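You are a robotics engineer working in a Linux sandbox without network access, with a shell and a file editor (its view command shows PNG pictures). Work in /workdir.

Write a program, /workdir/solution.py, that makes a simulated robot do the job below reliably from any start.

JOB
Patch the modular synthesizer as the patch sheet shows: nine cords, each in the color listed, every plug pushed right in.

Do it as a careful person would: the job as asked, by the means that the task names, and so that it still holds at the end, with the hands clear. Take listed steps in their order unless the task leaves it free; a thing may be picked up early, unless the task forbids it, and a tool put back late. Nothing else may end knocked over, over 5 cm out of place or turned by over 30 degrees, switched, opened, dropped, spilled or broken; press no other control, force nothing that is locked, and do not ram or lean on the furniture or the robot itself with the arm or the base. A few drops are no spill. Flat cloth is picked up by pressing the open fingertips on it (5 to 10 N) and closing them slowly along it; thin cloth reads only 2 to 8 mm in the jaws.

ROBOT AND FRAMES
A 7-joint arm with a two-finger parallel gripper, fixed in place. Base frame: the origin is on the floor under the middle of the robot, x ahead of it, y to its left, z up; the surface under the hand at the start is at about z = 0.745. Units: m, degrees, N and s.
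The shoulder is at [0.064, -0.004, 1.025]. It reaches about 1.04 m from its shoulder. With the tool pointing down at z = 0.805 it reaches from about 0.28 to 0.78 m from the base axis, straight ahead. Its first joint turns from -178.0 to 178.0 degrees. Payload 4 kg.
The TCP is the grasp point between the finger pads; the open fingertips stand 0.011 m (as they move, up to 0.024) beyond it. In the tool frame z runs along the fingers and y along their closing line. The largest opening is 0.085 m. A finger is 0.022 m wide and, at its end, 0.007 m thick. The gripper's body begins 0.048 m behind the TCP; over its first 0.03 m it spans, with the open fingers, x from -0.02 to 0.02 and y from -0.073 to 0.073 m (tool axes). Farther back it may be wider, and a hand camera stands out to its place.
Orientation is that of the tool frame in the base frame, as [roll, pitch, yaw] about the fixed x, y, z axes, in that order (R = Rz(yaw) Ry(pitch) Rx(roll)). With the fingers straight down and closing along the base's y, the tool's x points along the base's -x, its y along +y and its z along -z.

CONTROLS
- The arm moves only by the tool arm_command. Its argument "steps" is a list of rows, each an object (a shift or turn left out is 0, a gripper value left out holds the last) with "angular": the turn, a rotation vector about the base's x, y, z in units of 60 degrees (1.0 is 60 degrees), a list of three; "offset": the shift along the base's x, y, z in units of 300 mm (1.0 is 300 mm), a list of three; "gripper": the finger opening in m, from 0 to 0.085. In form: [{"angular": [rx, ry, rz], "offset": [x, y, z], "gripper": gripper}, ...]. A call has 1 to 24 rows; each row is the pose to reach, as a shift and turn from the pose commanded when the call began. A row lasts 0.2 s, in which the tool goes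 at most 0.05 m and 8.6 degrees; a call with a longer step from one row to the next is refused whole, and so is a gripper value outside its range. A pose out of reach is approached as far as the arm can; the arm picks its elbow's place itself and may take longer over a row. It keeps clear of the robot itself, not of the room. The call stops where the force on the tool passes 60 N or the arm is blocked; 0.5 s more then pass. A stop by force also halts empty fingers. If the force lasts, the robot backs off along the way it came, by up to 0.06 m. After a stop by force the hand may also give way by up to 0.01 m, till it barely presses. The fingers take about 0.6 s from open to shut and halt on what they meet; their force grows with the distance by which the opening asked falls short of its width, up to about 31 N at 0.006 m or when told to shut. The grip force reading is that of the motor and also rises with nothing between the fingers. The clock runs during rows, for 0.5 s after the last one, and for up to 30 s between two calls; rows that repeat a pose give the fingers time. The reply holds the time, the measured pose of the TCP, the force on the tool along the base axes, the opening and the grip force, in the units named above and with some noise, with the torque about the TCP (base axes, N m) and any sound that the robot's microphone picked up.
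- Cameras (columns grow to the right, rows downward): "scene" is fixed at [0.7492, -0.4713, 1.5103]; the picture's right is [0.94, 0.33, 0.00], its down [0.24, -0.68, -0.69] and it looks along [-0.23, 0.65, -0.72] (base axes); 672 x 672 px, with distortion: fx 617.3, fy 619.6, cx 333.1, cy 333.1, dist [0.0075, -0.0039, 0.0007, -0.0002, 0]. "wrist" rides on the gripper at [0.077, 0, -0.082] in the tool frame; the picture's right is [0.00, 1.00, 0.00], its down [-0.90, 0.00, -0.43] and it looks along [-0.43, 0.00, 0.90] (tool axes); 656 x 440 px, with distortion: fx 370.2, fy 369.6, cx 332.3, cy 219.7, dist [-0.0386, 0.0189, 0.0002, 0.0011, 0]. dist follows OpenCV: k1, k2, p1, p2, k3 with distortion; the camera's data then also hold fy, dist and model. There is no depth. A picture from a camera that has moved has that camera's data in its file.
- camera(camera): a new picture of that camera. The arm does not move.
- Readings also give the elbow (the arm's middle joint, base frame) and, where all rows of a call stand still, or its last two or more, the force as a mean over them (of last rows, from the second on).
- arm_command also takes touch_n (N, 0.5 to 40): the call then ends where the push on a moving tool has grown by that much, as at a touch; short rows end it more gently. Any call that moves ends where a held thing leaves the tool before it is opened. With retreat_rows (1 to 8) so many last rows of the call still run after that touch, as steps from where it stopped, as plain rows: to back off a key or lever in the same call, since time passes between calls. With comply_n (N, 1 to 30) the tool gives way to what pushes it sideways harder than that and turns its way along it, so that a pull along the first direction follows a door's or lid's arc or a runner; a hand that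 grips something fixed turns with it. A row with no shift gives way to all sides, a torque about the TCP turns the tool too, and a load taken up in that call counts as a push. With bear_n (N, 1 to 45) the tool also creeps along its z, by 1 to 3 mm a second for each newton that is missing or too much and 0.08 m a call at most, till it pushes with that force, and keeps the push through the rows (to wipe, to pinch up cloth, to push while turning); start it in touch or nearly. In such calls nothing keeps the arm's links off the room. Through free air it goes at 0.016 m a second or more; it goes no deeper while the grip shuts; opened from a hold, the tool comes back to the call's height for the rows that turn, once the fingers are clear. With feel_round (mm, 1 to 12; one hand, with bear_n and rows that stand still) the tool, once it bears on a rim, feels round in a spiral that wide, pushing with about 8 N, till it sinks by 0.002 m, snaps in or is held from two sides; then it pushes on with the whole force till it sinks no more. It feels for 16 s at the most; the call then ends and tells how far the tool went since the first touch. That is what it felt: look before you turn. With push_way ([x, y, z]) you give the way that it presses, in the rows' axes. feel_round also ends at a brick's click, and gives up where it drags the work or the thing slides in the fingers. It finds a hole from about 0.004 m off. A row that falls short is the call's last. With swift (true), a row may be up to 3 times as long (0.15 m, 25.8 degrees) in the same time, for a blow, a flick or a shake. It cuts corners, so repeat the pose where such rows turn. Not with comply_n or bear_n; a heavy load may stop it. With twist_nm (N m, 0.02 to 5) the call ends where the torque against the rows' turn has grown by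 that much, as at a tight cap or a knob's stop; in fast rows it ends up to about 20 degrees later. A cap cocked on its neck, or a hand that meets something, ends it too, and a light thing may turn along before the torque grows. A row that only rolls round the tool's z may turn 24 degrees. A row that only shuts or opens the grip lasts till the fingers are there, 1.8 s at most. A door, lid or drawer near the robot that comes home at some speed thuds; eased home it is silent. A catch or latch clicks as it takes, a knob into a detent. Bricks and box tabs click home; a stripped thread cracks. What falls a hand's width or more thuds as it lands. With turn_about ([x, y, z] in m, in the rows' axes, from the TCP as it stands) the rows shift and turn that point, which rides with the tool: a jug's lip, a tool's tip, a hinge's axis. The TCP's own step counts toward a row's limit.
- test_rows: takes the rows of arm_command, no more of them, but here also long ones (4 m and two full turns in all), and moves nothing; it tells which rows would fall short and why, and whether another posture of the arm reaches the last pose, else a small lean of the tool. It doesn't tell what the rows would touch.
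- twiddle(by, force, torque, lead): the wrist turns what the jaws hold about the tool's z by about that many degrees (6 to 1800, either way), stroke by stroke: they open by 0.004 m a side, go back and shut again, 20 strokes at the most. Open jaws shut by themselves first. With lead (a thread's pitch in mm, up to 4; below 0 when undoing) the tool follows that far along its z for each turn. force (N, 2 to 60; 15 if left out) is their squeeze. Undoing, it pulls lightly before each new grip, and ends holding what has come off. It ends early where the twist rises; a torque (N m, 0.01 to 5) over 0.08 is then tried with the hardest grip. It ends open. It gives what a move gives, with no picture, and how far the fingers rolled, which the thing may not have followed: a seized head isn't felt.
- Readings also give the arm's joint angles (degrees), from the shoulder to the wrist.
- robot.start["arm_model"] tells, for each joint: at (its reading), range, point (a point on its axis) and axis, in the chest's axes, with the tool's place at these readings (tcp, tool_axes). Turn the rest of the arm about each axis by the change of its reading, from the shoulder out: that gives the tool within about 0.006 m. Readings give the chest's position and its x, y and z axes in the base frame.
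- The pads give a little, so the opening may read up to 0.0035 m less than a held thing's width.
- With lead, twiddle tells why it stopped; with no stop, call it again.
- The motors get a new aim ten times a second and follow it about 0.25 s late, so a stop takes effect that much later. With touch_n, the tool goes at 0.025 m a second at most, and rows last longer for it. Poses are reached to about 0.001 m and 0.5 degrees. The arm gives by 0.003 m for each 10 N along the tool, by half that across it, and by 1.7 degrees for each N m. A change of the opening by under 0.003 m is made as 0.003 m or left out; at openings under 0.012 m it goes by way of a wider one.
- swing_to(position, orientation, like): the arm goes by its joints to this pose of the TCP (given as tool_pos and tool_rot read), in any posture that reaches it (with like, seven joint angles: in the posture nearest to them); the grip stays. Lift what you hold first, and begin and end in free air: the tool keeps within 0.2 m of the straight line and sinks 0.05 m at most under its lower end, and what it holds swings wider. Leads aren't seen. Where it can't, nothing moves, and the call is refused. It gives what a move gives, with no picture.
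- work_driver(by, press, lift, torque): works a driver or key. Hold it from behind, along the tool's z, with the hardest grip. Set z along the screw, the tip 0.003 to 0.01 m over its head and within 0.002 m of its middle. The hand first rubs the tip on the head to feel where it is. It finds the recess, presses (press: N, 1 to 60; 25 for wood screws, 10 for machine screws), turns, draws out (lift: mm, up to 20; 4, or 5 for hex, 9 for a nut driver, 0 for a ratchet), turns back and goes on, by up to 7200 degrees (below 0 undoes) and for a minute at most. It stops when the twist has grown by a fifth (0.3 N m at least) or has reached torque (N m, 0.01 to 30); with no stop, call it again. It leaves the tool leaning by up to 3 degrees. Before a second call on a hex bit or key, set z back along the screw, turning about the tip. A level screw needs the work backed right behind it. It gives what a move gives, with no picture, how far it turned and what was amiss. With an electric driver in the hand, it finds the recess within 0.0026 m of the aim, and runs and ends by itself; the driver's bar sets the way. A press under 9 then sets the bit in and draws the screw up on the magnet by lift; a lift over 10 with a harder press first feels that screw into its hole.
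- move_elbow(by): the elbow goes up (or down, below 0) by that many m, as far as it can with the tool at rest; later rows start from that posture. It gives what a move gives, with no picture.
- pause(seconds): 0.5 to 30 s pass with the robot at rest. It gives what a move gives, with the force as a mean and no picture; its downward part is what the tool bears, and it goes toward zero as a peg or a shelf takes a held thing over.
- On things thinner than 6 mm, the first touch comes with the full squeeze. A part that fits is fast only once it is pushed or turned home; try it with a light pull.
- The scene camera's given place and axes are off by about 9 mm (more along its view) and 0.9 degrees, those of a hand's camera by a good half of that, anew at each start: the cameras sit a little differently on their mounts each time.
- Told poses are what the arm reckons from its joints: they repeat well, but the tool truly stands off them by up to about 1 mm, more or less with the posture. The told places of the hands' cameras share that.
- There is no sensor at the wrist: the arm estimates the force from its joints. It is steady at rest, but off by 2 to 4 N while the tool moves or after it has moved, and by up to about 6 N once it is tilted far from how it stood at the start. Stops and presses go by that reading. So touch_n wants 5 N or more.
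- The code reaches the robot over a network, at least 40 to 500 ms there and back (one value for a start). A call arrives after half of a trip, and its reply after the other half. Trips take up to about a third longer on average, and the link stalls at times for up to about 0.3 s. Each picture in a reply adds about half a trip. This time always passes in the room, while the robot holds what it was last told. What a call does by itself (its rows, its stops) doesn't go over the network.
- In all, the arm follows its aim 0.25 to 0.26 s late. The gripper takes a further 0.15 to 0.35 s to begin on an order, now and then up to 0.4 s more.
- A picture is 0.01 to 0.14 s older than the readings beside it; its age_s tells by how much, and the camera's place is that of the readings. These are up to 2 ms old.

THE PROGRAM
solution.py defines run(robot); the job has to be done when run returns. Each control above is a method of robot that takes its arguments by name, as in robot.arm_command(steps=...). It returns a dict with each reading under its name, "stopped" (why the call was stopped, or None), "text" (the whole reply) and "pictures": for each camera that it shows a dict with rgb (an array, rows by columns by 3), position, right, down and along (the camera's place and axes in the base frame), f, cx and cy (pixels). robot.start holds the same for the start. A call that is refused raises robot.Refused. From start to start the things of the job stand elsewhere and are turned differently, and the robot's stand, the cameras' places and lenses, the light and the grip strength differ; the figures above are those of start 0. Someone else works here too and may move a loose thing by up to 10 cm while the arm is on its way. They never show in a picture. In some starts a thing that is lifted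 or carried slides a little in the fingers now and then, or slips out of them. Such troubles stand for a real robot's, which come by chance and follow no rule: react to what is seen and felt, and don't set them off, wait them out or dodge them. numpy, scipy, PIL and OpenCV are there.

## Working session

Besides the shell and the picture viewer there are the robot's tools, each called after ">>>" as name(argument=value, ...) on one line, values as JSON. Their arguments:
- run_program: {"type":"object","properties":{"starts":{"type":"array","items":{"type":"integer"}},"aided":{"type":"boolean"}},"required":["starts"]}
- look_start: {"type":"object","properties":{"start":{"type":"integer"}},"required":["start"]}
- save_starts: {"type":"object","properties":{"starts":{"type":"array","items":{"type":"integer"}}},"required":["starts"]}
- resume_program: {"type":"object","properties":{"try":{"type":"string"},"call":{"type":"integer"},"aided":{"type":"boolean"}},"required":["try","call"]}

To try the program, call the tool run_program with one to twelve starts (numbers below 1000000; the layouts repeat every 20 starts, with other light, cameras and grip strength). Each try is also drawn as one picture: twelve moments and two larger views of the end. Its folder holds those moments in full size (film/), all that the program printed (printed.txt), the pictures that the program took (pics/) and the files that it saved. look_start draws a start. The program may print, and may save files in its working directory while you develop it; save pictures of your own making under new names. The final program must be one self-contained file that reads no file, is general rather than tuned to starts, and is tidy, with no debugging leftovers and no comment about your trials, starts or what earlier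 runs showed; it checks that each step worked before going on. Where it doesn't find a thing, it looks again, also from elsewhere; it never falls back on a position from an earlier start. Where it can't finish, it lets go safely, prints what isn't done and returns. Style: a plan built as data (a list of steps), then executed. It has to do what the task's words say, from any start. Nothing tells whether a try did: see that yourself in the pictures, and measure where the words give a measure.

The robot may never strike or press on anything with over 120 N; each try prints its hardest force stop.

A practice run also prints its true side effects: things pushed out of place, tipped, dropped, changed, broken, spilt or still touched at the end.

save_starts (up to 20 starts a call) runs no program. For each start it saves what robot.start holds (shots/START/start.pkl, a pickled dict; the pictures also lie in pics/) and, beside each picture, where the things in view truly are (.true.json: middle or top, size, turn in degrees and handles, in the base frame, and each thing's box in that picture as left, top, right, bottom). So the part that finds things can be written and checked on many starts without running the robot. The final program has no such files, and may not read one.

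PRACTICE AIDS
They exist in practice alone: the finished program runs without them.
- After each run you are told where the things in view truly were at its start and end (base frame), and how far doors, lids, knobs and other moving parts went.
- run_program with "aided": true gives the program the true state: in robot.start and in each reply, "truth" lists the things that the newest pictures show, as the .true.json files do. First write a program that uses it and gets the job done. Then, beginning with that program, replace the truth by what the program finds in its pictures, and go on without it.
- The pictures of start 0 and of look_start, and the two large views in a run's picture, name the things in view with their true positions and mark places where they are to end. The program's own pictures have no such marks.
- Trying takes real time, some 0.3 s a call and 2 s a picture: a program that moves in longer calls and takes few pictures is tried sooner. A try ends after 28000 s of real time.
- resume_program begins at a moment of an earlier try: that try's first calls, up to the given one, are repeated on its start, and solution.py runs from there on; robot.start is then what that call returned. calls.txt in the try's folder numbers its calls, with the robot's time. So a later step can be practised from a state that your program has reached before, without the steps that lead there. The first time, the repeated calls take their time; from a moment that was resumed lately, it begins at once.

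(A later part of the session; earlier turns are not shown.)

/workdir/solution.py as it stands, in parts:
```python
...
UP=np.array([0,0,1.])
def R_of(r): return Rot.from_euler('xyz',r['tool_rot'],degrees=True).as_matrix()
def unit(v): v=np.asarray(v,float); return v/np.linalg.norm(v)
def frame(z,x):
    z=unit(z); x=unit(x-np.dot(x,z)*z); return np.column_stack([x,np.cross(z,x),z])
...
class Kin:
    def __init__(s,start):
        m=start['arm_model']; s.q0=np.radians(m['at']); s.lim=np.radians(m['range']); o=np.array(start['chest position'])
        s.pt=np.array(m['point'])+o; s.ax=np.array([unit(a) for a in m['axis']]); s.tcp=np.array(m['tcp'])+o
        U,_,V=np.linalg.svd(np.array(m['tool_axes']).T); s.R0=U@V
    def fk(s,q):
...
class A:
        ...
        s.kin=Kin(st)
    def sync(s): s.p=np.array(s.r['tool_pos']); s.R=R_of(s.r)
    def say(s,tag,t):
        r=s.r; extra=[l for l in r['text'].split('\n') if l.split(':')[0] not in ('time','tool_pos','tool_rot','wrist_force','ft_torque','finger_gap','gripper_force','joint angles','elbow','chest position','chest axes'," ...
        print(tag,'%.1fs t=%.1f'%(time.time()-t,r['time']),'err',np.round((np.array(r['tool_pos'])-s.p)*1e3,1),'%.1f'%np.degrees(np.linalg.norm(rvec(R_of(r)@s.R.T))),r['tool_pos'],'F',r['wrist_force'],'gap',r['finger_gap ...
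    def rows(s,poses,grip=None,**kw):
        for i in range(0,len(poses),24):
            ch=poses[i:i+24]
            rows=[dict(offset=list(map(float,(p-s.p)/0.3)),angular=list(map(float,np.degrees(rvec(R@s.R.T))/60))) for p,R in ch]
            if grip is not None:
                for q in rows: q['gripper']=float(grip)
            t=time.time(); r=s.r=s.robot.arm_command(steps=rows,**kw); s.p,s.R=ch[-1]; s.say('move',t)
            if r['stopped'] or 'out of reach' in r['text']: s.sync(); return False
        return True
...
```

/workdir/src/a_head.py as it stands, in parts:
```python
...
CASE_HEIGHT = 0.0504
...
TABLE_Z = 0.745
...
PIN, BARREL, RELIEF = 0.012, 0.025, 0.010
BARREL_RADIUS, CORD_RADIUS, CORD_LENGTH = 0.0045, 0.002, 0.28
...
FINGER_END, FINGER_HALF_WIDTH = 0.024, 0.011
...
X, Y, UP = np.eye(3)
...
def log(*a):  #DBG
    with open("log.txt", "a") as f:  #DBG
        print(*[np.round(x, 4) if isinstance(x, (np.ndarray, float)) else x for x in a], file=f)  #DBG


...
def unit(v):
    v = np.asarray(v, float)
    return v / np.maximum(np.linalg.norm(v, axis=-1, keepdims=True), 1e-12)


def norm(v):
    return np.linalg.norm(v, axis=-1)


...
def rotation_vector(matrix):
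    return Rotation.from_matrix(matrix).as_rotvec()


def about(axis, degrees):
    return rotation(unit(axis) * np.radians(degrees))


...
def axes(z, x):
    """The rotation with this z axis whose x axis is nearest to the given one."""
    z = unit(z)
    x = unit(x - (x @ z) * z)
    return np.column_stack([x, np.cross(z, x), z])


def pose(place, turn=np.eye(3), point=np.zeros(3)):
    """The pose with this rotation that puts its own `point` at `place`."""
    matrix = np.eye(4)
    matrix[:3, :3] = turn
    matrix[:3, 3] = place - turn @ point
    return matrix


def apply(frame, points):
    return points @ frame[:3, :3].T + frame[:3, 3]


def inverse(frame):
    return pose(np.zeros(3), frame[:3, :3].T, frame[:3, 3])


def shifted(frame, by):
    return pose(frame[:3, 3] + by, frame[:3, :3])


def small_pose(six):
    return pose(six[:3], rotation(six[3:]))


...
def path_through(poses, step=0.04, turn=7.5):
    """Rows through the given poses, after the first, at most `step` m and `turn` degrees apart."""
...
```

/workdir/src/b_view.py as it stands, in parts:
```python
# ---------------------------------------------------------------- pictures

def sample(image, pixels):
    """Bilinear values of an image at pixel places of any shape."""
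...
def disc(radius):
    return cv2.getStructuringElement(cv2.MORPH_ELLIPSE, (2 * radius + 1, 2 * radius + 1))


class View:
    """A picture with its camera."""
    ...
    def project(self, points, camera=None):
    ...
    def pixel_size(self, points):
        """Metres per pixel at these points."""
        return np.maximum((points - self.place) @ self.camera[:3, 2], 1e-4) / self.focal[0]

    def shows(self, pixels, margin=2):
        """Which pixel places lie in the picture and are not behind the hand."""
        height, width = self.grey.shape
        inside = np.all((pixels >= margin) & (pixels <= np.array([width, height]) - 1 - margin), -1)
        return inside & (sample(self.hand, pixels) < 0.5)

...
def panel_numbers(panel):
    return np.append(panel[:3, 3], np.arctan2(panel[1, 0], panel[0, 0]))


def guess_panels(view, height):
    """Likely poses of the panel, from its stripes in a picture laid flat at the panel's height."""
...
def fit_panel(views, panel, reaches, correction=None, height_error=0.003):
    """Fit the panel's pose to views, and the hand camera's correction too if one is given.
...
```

```bash
cd /workdir; cat > src/c_plugs.py <<'E'
# ---------------------------------------------------------------- finding plugs

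@dataclass
class Plug:
    colour: str
    front: np.ndarray    # middle of the barrel's front face
    axis: np.ndarray     # from the cord to the pin
    misfit: float = 0.0  # of its outline in the pictures, in metres

    def at(self, along):
        return self.front + np.multiply.outer(along, self.axis)

    @property
    def middle(self):
        return self.at(-BARREL / 2)

    def moved(self, frame):
        return Plug(self.colour, apply(frame, self.front), frame[:3, :3] @ self.axis, self.misfit)


def outline_table():
    """Points of a plug's coloured outline: place along it, radius, angle from its side toward its front."""
    half = [(s, BARREL_RADIUS, 0) for s in np.linspace(-0.022, -0.002, 6)]
    half += [(-0.028, 0.0035, 0), (-0.031, 0.0032, 0), (-0.034, 0.0029, 0)]
    half += [(0, BARREL_RADIUS, angle) for angle in (20, 40, 55, 70, 84)]
    half += [(-0.0255, 0.0047, angle) for angle in (-12, -24)]
    return np.array(half + [(s, radius, 180 - angle) for s, radius, angle in half])


OUTLINE = outline_table()


def outline(front, axis, eye):
    """Points in space on the outline of plugs as seen from `eye`; works on arrays of plugs."""
    sight = unit(eye - front + axis * BARREL / 2)
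    side = unit(np.cross(axis, sight))
    forward = np.cross(side, axis) * np.where(np.sum(axis * sight, -1, keepdims=True) < 0, 1, -1)
    along, radius, angle = (OUTLINE[:, k, None] for k in range(3))
    return (front[..., None, :] + along * axis[..., None, :]
            + radius * (np.cos(np.radians(angle)) * side[..., None, :] + np.sin(np.radians(angle)) * forward[..., None, :]))


def colour_depth(view, colour, points):
    """How far, in metres, points appear inside a colour, and which of them the view shows."""
    pixels = view.project(points)
    return sample(view.field(colour), pixels) * view.pixel_size(points), view.shows(pixels)


def plug_misfit(views, colour, front, axis):
    """Mean distance of plugs' outlines from the outline of their colour, over the views that show them."""
    total, count = 0.0, 0.0
    spine = front[..., None, :] + np.array([-0.004, -0.012, -0.021, -0.03, -0.039])[:, None] * axis[..., None, :]
    for view in views:
        depth, shown = colour_depth(view, colour, outline(front, axis, view.place))
        inner, _ = colour_depth(view, colour, spine)
        error = np.minimum(np.abs(depth), 0.002).mean(-1) + np.clip(0.0005 - inner, 0, 0.002).mean(-1)
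        seen = shown.mean(-1) > 0.9
        total, count = total + error * seen, count + seen
    return np.where(count > 0, total / np.maximum(count, 1), 1.0), count


def fit_plug(views, plug, height=None):
    """Fit a plug to the views that show it; with `height`, it is taken to lie at about that height."""
    views = [view for view in views if view.shows(view.project(outline(plug.front, plug.axis, view.place))).mean() > 0.9]
    across = axes(plug.axis, np.roll(plug.axis, 1) * [1, -1, 1] + 1e-3)[:, :2]

    def unpack(x):
        axis = unit(plug.axis + across @ x[3:] / 20)
        return plug.middle + x[:3] / 1000 + axis * BARREL / 2, axis

    def misfit(x):
        front, axis = unpack(x)
        parts = [colour_depth(view, plug.colour, outline(front, axis, view.place))[0] * 1000 for view in views]
        if height is not None:
            parts.append(np.tile([(front[2] - axis[2] * BARREL / 2 - height) * 200, axis[2] * 4], 3))
        return np.concatenate(parts + [x * 0.03])

    x = robust_fit(misfit, np.zeros(5), 0.1, (0.8, 0.5, 0.3, 0.3, 0.3, 0.3))
    front, axis = unpack(x)
    return Plug(plug.colour, front, axis, float(plug_misfit(views, plug.colour, front, axis)[0]))


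def robust_fit(misfit, x, step, scales):
    """Gauss-Newton steps that give little weight to errors beyond each of the scales in turn."""
    for scale in scales:
        error = misfit(x)
        slope = np.column_stack([(misfit(x + d) - misfit(x - d)) / (2 * step) for d in np.eye(len(x)) * step])
        weight = 1 / np.sqrt(1 + (error / scale) ** 2)
        x = x + np.clip(np.linalg.lstsq(slope * weight[:, None], -error * weight, rcond=None)[0], -3, 3)
    return x


def sphere_directions(count):
    k = np.arange(count) + 0.5
    z, angle = 1 - 2 * k / count, np.pi * (1 + 5 ** 0.5) * k
    return np.column_stack([np.sqrt(1 - z * z) * np.cos(angle), np.sqrt(1 - z * z) * np.sin(angle), z])


def ridge_pixels(view, colour):
    """Pixels along the middle of a colour's patches, and the half width there."""
    field = view.field(colour)
    rows, columns = np.nonzero((field > 1.0) & (field > cv2.dilate(field, disc(1)) - 0.3))
    return np.column_stack([columns, rows]).astype(float), field[rows, columns]


def best_plugs(views, colour, seeds, scores, directions, limit, height=None, views_needed=1):
    """Plugs that fit at the seed points, the best first."""
    plugs = []
    shifts = np.linspace(-0.01, 0.01, 7)[:, None, None] + BARREL / 2
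    for _ in range(16):
        if not len(seeds):
            break
        near = norm(seeds - seeds[scores.argmax()]) < 0.012
        weights = np.exp((scores[near] - scores.max()) / 0.0003)
        centre = weights @ seeds[near] / weights.sum()
        fronts = (centre + shifts * directions).reshape(-1, 3)
        tried = np.tile(directions, (len(shifts), 1))
        errors, count = plug_misfit(views, colour, fronts, tried)
        errors[count < views_needed] = 1
        first = errors.argmin()
        second = np.where(tried @ tried[first] < 0.5, errors, 1).argmin()
        fits = [fit_plug(views, Plug(colour, fronts[k], tried[k]), height) for k in (first, second) if errors[k] < 0.0016]
        plug = min(fits, key=lambda fit: fit.misfit, default=None)
        if plug is not None and plug.misfit < limit:
            plugs.append(plug)
            near |= norm(seeds[:, None] - plug.at(np.linspace(-0.03, 0, 7))).min(1) < 0.006
        seeds, scores = seeds[~near], scores[~near]
    return distinct(plugs)


def distinct(plugs):
    kept = []
    for plug in sorted(plugs, key=lambda plug: plug.misfit):
        spine = plug.at(np.linspace(-BARREL, 0, 6))
        if all(other.colour != plug.colour or norm(spine - other.middle).min() > 0.007 for other in kept):
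            kept.append(plug)
    return kept


def lying_plugs(view, colour, table):
    """Plugs of a colour that lie on the table, from one view."""
    pixels, half_width = ridge_pixels(view, colour)
    if not len(pixels):
        return []
    rays = view.rays(pixels)
    height = table + BARREL_RADIUS
    points = view.place + rays * ((height - view.place[2]) / np.minimum(rays[:, 2], -0.05))[:, None]
    radius = half_width * view.pixel_size(points)
    thick = (radius > 0.0031) & (radius < 0.007) & (rays[:, 2] < -0.3)
    angles = np.radians(np.arange(0, 360, 10))
    directions = np.column_stack([np.cos(angles), np.sin(angles), 0 * angles])
    return best_plugs([view], colour, points[thick], -np.abs(radius[thick] - 0.0045), directions, 0.0007, height)


def plugs_in_space(views, colour, wanted):
    """Plugs of a colour in any attitude, from views taken from several places; `wanted` limits the search."""
    seeds = []
    for view in views:
        pixels, half_width = ridge_pixels(view, colour)
        if len(pixels):
            depths = np.outer(view.focal[0] * BARREL_RADIUS / half_width, np.linspace(0.72, 1.3, 40))
            points = (view.place + view.rays(pixels)[:, None] * depths[..., None]).reshape(-1, 3)
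            seeds.append(points[wanted(points)])
    seeds = np.concatenate(seeds or [np.zeros((0, 3))])
    if not len(seeds):
        return []
    depths, shown = map(np.array, zip(*(colour_depth(view, colour, seeds) for view in views)))
    thick = shown & (depths > 0.003)
    good = (thick.sum(0) >= 2) & (thick.sum(0) >= shown.sum(0) - 1)
    scores = np.where(thick, np.minimum(depths, 0.0045) - 0.0025, 0).sum(0)
    plugs = best_plugs(views, colour, seeds[good], scores[good], sphere_directions(220), 0.0008, views_needed=2)
    return [plug for plug in plugs if wanted(plug.middle[None])[0]]


E
cat > src/d_arm.py <<'E'
# ---------------------------------------------------------------- the arm

def block(xs, ys, zs):
    return np.array(list(itertools.product(xs, ys, zs)), float)


def hand_parts(gap):
    """The hand as blocks of eight corners each, in the tool frame; the fingers and their links come first."""
    y, z = gap / 2, FINGER_END - 0.013 * (gap / 0.085) ** 2
    knuckle = 0.063 + 0.12 * gap

    def link(half, inner, outer, heights):
        return np.array([[x, sides[k], heights[k]] for x in (-half, half) for sides in (inner, outer) for k in (0, 1)])

    finger = [
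        block((-0.011, 0.011), (y, y + 0.007), (z - 0.0375, z)),
        link(0.008, (y + 0.007, y + 0.007), (y + 0.011, y + 0.0135), (z - 0.004, z - 0.018)),
        block((-0.008, 0.008), (y + 0.007, y + 0.0135), (z - 0.0375, z - 0.018)),
        link(0.0195, (y + 0.004, 0.01), (y + 0.031, knuckle), (z - 0.038, -0.056)),
    ]
    camera = block((-0.013, 0.013), (-0.013, 0.013), (-0.036, 0.0)) @ about(Y, -25.5).T + [0.077, 0, -0.082]
    body = [
        block((-0.02, 0.02), (-knuckle, knuckle), (-0.08, -0.048)),
        block((-0.027, 0.027), (-0.04, 0.04), (-0.3, -0.07)),
        block((-0.04, 0.04), (-0.027, 0.027), (-0.3, -0.07)),
        block((-0.058, -0.03), (-0.017, 0.017), (-0.12, -0.07)),
        block((0.03, 0.075), (-0.047, 0.047), (-0.165, -0.125)),
        camera,
    ]
    return finger + [part * [1, -1, 1] for part in finger] + body


def hand_points(gap):
    """Points all over the hand, closest together on the fingers."""
    points = []
    for index, part in enumerate(hand_parts(gap)):
        corners = part.reshape(2, 2, 2, 3)
        spacing = 0.005 if index % 4 < 3 and index < 8 else 0.009 if index < 9 or index > 12 else 0.016
        edges = (corners[1, 0, 0], corners[0, 1, 1] - corners[0, 0, 1] + corners[0, 0, 0], corners[0, 0, 1])
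        steps = [np.linspace(0, 1, int(np.ceil(norm(edge - corners[0, 0, 0]) / spacing)) + 1) for edge in edges]
        weights = [np.column_stack([1 - f, f]) for f in steps]
        grid = np.einsum("ai,bj,ck,ijkd->abcd", *weights, corners)
        skin = np.ones(grid.shape[:3], bool)
        skin[1:-1, 1:-1, 1:-1] = False
        points.append(grid[skin])
    return np.concatenate(points)


class Kinematics:
    """The arm's joints, for many postures at once."""

    def __init__(self, start):
        model, chest = start["arm_model"], np.array(start["chest position"])
        self.zero, self.range = np.radians(model["at"]), np.radians(model["range"])
        self.points, self.axes = np.array(model["point"]) + chest, unit(model["axis"])
        self.tool = pose(np.array(model["tcp"]) + chest, Rotation.from_matrix(np.array(model["tool_axes"]).T).as_matrix())
        self.cross = np.array([np.cross(np.eye(3), axis) for axis in self.axes])
        self.shoulder = self.points[1]

    def forward(self, joints):
        """Tool places, tool rotations, Jacobians and the joints' places."""
        turn, shift = np.tile(np.eye(3), (len(joints), 1, 1)), np.zeros((len(joints), 3))
        points, directions = [], []
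        for angle, point, axis, cross in zip((joints - self.zero).T, self.points, self.axes, self.cross):
            points.append(turn @ point + shift)
            directions.append(turn @ axis)
            turn = turn @ (np.eye(3) + np.sin(angle)[:, None, None] * cross + (1 - np.cos(angle))[:, None, None] * (cross @ cross))
            shift = points[-1] - turn @ point
        place = turn @ self.tool[:3, 3] + shift
        points, directions = np.stack(points, 1), np.stack(directions, 1)
        jacobian = np.concatenate([np.cross(directions, place[:, None] - points), 0.3 * directions], 2).transpose(0, 2, 1)
        return place, turn @ self.tool[:3, :3], jacobian, points

    def step(self, joints, goals, wish=None):
        """One least-motion step toward the goal poses: new joints, error before it, the elbow's height."""
        place, turn, jacobian, points = self.forward(joints)
        error = np.concatenate([goals[:, :3, 3] - place, 0.3 * rotation_vector(goals[:, :3, :3] @ turn.transpose(0, 2, 1))], 1)
        solver = jacobian.transpose(0, 2, 1) @ np.linalg.inv(jacobian @ jacobian.transpose(0, 2, 1) + 2e-5 * np.eye(6))
        change = (solver @ error[..., None])[..., 0]
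        if wish is not None:
            change += wish - (solver @ jacobian @ wish[..., None])[..., 0]
        change *= np.minimum(1, 0.35 / np.maximum(np.abs(change).max(1, keepdims=True), 1e-9))
        return joints + change, norm(error), points[:, 3, 2]

    def margin(self, joints):
        """Degrees to the nearest end of a joint's range; the elbow's ends count as a little farther off."""
        room = np.minimum(joints - self.range[:, 0], self.range[:, 1] - joints)
        room[..., 3] = np.minimum(2 * (self.range[3, 1] - joints[..., 3]), joints[..., 3] - np.radians(12))
        return np.degrees(room.min(-1))

    def postures(self, goals):
        """For each pose the plainest posture, elbow up, and its margin, which is negative out of reach."""
        goals = np.repeat(np.asarray(goals), 4, 0)
        wrist = goals[:, :3, 3] - 0.31 * goals[:, :3, 2] - self.shoulder
        bearing = np.arctan2(wrist[:, 1], wrist[:, 0])
        joints = np.tile([[0, 0.5, 0, 1.5, 0, q6, q7] for q6 in (1.1, -0.9) for q7 in (1.0, -1.0)], (len(goals) // 4, 1))
        joints[:, 0] = bearing
        for k in range(45):
            wish = np.maximum(self.range[:, 0] + 0.25 - joints, 0) - np.maximum(joints - self.range[:, 1] + 0.25, 0)
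            wish[:, 2] -= 0.4 * joints[:, 2]
            joints, error, _ = self.step(joints, goals, wish * (k < 38))
            joints[:, ::2] = (joints[:, ::2] + np.pi) % (2 * np.pi) - np.pi
            joints[:, 1::2] = np.clip(joints[:, 1::2], self.range[1::2, 0], self.range[1::2, 1])
        margin = np.where(error < 0.002, self.margin(joints), -1 - 100 * error)
        cost = np.abs(joints[:, 2::2]) @ [1, 0.5, 0.2] + 0.2 * np.maximum(12 - margin, 0) + 10 * (margin < 0)
        best = np.arange(0, len(goals), 4) + cost.reshape(-1, 4).argmin(1)
        return joints[best], margin[best]

    def track(self, joints, paths):
        """What the arm makes of rows: last joints, least margin and lowest elbow, for several paths."""
        joints = np.broadcast_to(joints, (len(paths), 7)).copy()
        margin, elbow = np.full(len(paths), 90.0), np.full(len(paths), 9.0)
        for k in range(max(map(len, paths))):
            goals = np.array([path[min(k, len(path) - 1)] for path in paths])
            for _ in range(3):
                joints, error, height = self.step(joints, goals)
            margin = np.minimum(margin, np.where(error < 0.003, self.margin(joints), -1))
            elbow = np.minimum(elbow, height)
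        return joints, margin, elbow


class Arm:
    """The robot's controls, in terms of poses."""

    def __init__(self, robot):
        self.robot = robot
        start = robot.start
        if "arm_model" not in start:  #DBG
            start = pickle.load(open(f"/workdir/shots/{int(os.getcwd().split('start')[-1].split('_')[0]) % 20}/start.pkl", "rb"))  #DBG
        self.kinematics = Kinematics(start)
        self.note(robot.start)
        self.correction = np.zeros(6)
        self.mounts = []
        self.calls, self.shots, self.began = 0, 0, time.time()  #DBG

    def note(self, reply):
        self.reply = reply
        self.pose = pose(np.array(reply["tool_pos"]), Rotation.from_euler("xyz", reply["tool_rot"], degrees=True).as_matrix())
        self.joints = np.radians(reply["joint angles"])
        self.gap = reply["finger_gap"]
        self.force = np.array(reply["wrist_force"])
        return not reply["stopped"] and "out of reach" not in reply["text"]

    def say(self, tag, goal=None):  #DBG
        self.calls += 1; r = self.reply  #DBG
        skip = ('time', 'tool_pos', 'tool_rot', 'wrist_force', 'ft_torque', 'finger_gap', 'gripper_force', 'joint angles', 'elbow', 'chest position', 'chest axes', "joints allow a turn about the tool's z of", 'mean force')  #DBG
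        extra = [l for l in r['text'].split('\n') if l.split(':')[0] not in skip]  #DBG
        err = '' if goal is None else np.round((self.pose[:3, 3] - goal[:3, 3]) * 1e3, 1)  #DBG
        log(f"    #{self.calls} {tag} t={r['time']} w={time.time() - self.began:.0f}", r['tool_pos'], err, 'F', r['wrist_force'], r['finger_gap'], np.round(r['joint angles']).astype(int), *extra)  #DBG

    def follow(self, rows, grip=None, **options):
        """Go through the rows from the measured pose; tells whether all were reached."""
        for first in range(0, len(rows), 24):
            steps = [{"offset": ((row[:3, 3] - self.pose[:3, 3]) / 0.3).tolist(),
                      "angular": (np.degrees(rotation_vector(row[:3, :3] @ self.pose[:3, :3].T)) / 60).tolist()}
                     for row in rows[first:first + 24]]
            if grip is not None:
                steps[0]["gripper"] = float(grip)
            done = self.note(self.robot.arm_command(steps=steps, **options))
            self.say(f"rows{len(steps)}", rows[first:first + 24][-1])  #DBG
            if not done:
                return False
        return True

    def move(self, *poses, step=0.04, turn=7.5, rest=0, grip=None, **options):
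        rows = path_through([self.pose, *poses], step, turn)
        return self.follow(np.concatenate([rows] + [rows[-1:]] * rest), grip, **options)

    def shift(self, by, **options):
        return self.move(shifted(self.pose, by), **options)

    def grip(self, gap):
        self.follow([self.pose], gap)

    def swing(self, goal, joints):
        try:
            done = self.note(self.robot.swing_to(
                position=goal[:3, 3].tolist(), orientation=Rotation.from_matrix(goal[:3, :3]).as_euler("xyz", degrees=True).tolist(),
                like=np.degrees(joints).tolist()))
        except self.robot.Refused as e:  #DBG
            log("swing refused", e); self.calls += 1  #DBG
            return False  #DBG
        except self.robot.Refused:
            return False
        self.say("swing", goal)  #DBG
        return done

    @property
    def mount(self):
        """The hand camera's true pose in the tool frame."""
        told = np.mean(self.mounts, 0)
        return pose(told[:3, 3], Rotation.from_matrix(told[:3, :3]).as_matrix()) @ small_pose(self.correction)

    def look(self):
        picture = self.robot.camera(camera="wrist")["pictures"]["wrist"]
        view = View(picture, self.correction)
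        if len(self.mounts) < 8:
            self.mounts.append(inverse(self.pose) @ view.told)
        view.tool = view.camera @ inverse(self.mount)
        for part in hand_parts(self.gap)[:9]:
            hull = cv2.convexHull(view.project(apply(view.tool, part)).astype(np.float32))
            cv2.fillConvexPoly(view.hand, np.round(hull).astype(np.int32), 1.0)
        self.calls += 1; self.shots += 1; view.n = self.calls; log(f"    #{self.calls} look")  #DBG
        os.makedirs("d", exist_ok=True); cv2.imwrite(f"d/{self.calls:04d}.png", view.rgb[:, :, ::-1]); pickle.dump(dict(pic={k: v for k, v in picture.items() if k != "rgb"}, gap=self.gap, pose=self.pose, tool=view.tool, corr=self.correction), open(f"d/{self.calls:04d}.pkl", "wb"))  #DBG
        return view

    def scene(self):
        view = View(self.robot.camera(camera="scene")["pictures"]["scene"])
        self.calls += 1; log(f"    #{self.calls} scene"); os.makedirs("d", exist_ok=True); cv2.imwrite(f"d/{self.calls:04d}s.png", view.rgb[:, :, ::-1])  #DBG
        return view


CAMERA_MOUNT = pose(np.array([0.077, 0, -0.081]), axes([-0.43, 0, 0.903], Y))


def viewpoint(target, distance, heading, lean):
    """The tool pose whose camera looks at the target, leaning by `lean` degrees along the heading."""
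    sight = about(np.cross(heading, UP), lean) @ -UP
    return pose(target - distance * sight, axes(sight, np.cross(heading, UP))) @ inverse(CAMERA_MOUNT)


E
cat > dev/e5.py <<'E'
def go(arm,goal):
    k=arm.kinematics; q,m=k.postures([goal]); rows=path_through([arm.pose,goal])
    e,mm,el=k.track(arm.joints,[rows]); log('go',np.degrees(q[0]).round(),m,np.degrees(e[0]).round(),mm)
    if mm[0]>5 and abs(e[0,2])<0.7 and abs(e[0,4]-q[0,4])<1.5: arm.follow(np.concatenate([rows,rows[-1:]]),0.02)
    else: arm.swing(goal,q[0])
def run(robot):
    arm=Arm(robot); sc=View(robot.start['pictures']['scene'])
    G=guess_panels(sc,TABLE_Z+CASE_HEIGHT); P=max(G,key=lambda g:fit_panel([sc],g,(0.012,0.006,0.003))[2])
    V=[]
    def see(t,d,h,l):
        go(arm,P@viewpoint(np.array(t),d,about(UP,h)@Y,l)); V.append(arm.look())
    see([0,-0.12,0],0.32,0,0)
    P=guess_panels(V[0],TABLE_Z+CASE_HEIGHT)[0]; P,_,sh=fit_panel(V,P,(0.012,0.006,0.003)); log(panel_numbers(P),sh)
    see([-0.27,-0.13,0],0.31,0,0)
    see([-0.06,-0.03,0],0.22,-45,15)
    see([0.06,-0.03,0],0.22,50,-5)
    see([0.27,-0.13,0],0.31,0,0)
    P[2,3]=TABLE_Z+CASE_HEIGHT
    P,c,sh=fit_panel(V,P,(0.008,0.003,0.0015,0.0015),np.zeros(6)); print(panel_numbers(P).round(4),c.round(4),round(sh,2))
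    pickle.dump((P,c),open('cal.pkl','wb'))
E
cat src/a_head.py src/b_view.py src/c_plugs.py src/d_arm.py dev/e5.py > solution.py; python3 -c "
exec(open('solution.py').read())
k=Kinematics(pickle.load(open('shots/2/start.pkl','rb')))
g=viewpoint(np.array([.5,.1,.8]),.3,X,0); print(g.round(3)); t=time.time(); q,m=k.postures([g]); print(np.degrees(q).round(),m,time.time()-t); print(len(hand_points(.01)))"
```

```text
[[ 0.903  0.     0.43   0.465]
 [ 0.    -1.     0.     0.1  ]
 [ 0.43   0.    -0.903  0.994]
 [ 0.     0.     0.     1.   ]]
[[ 20.   4.  -0. 119.  15.  34. -31.]] [51.19833578] 0.013051509857177734
2042
```

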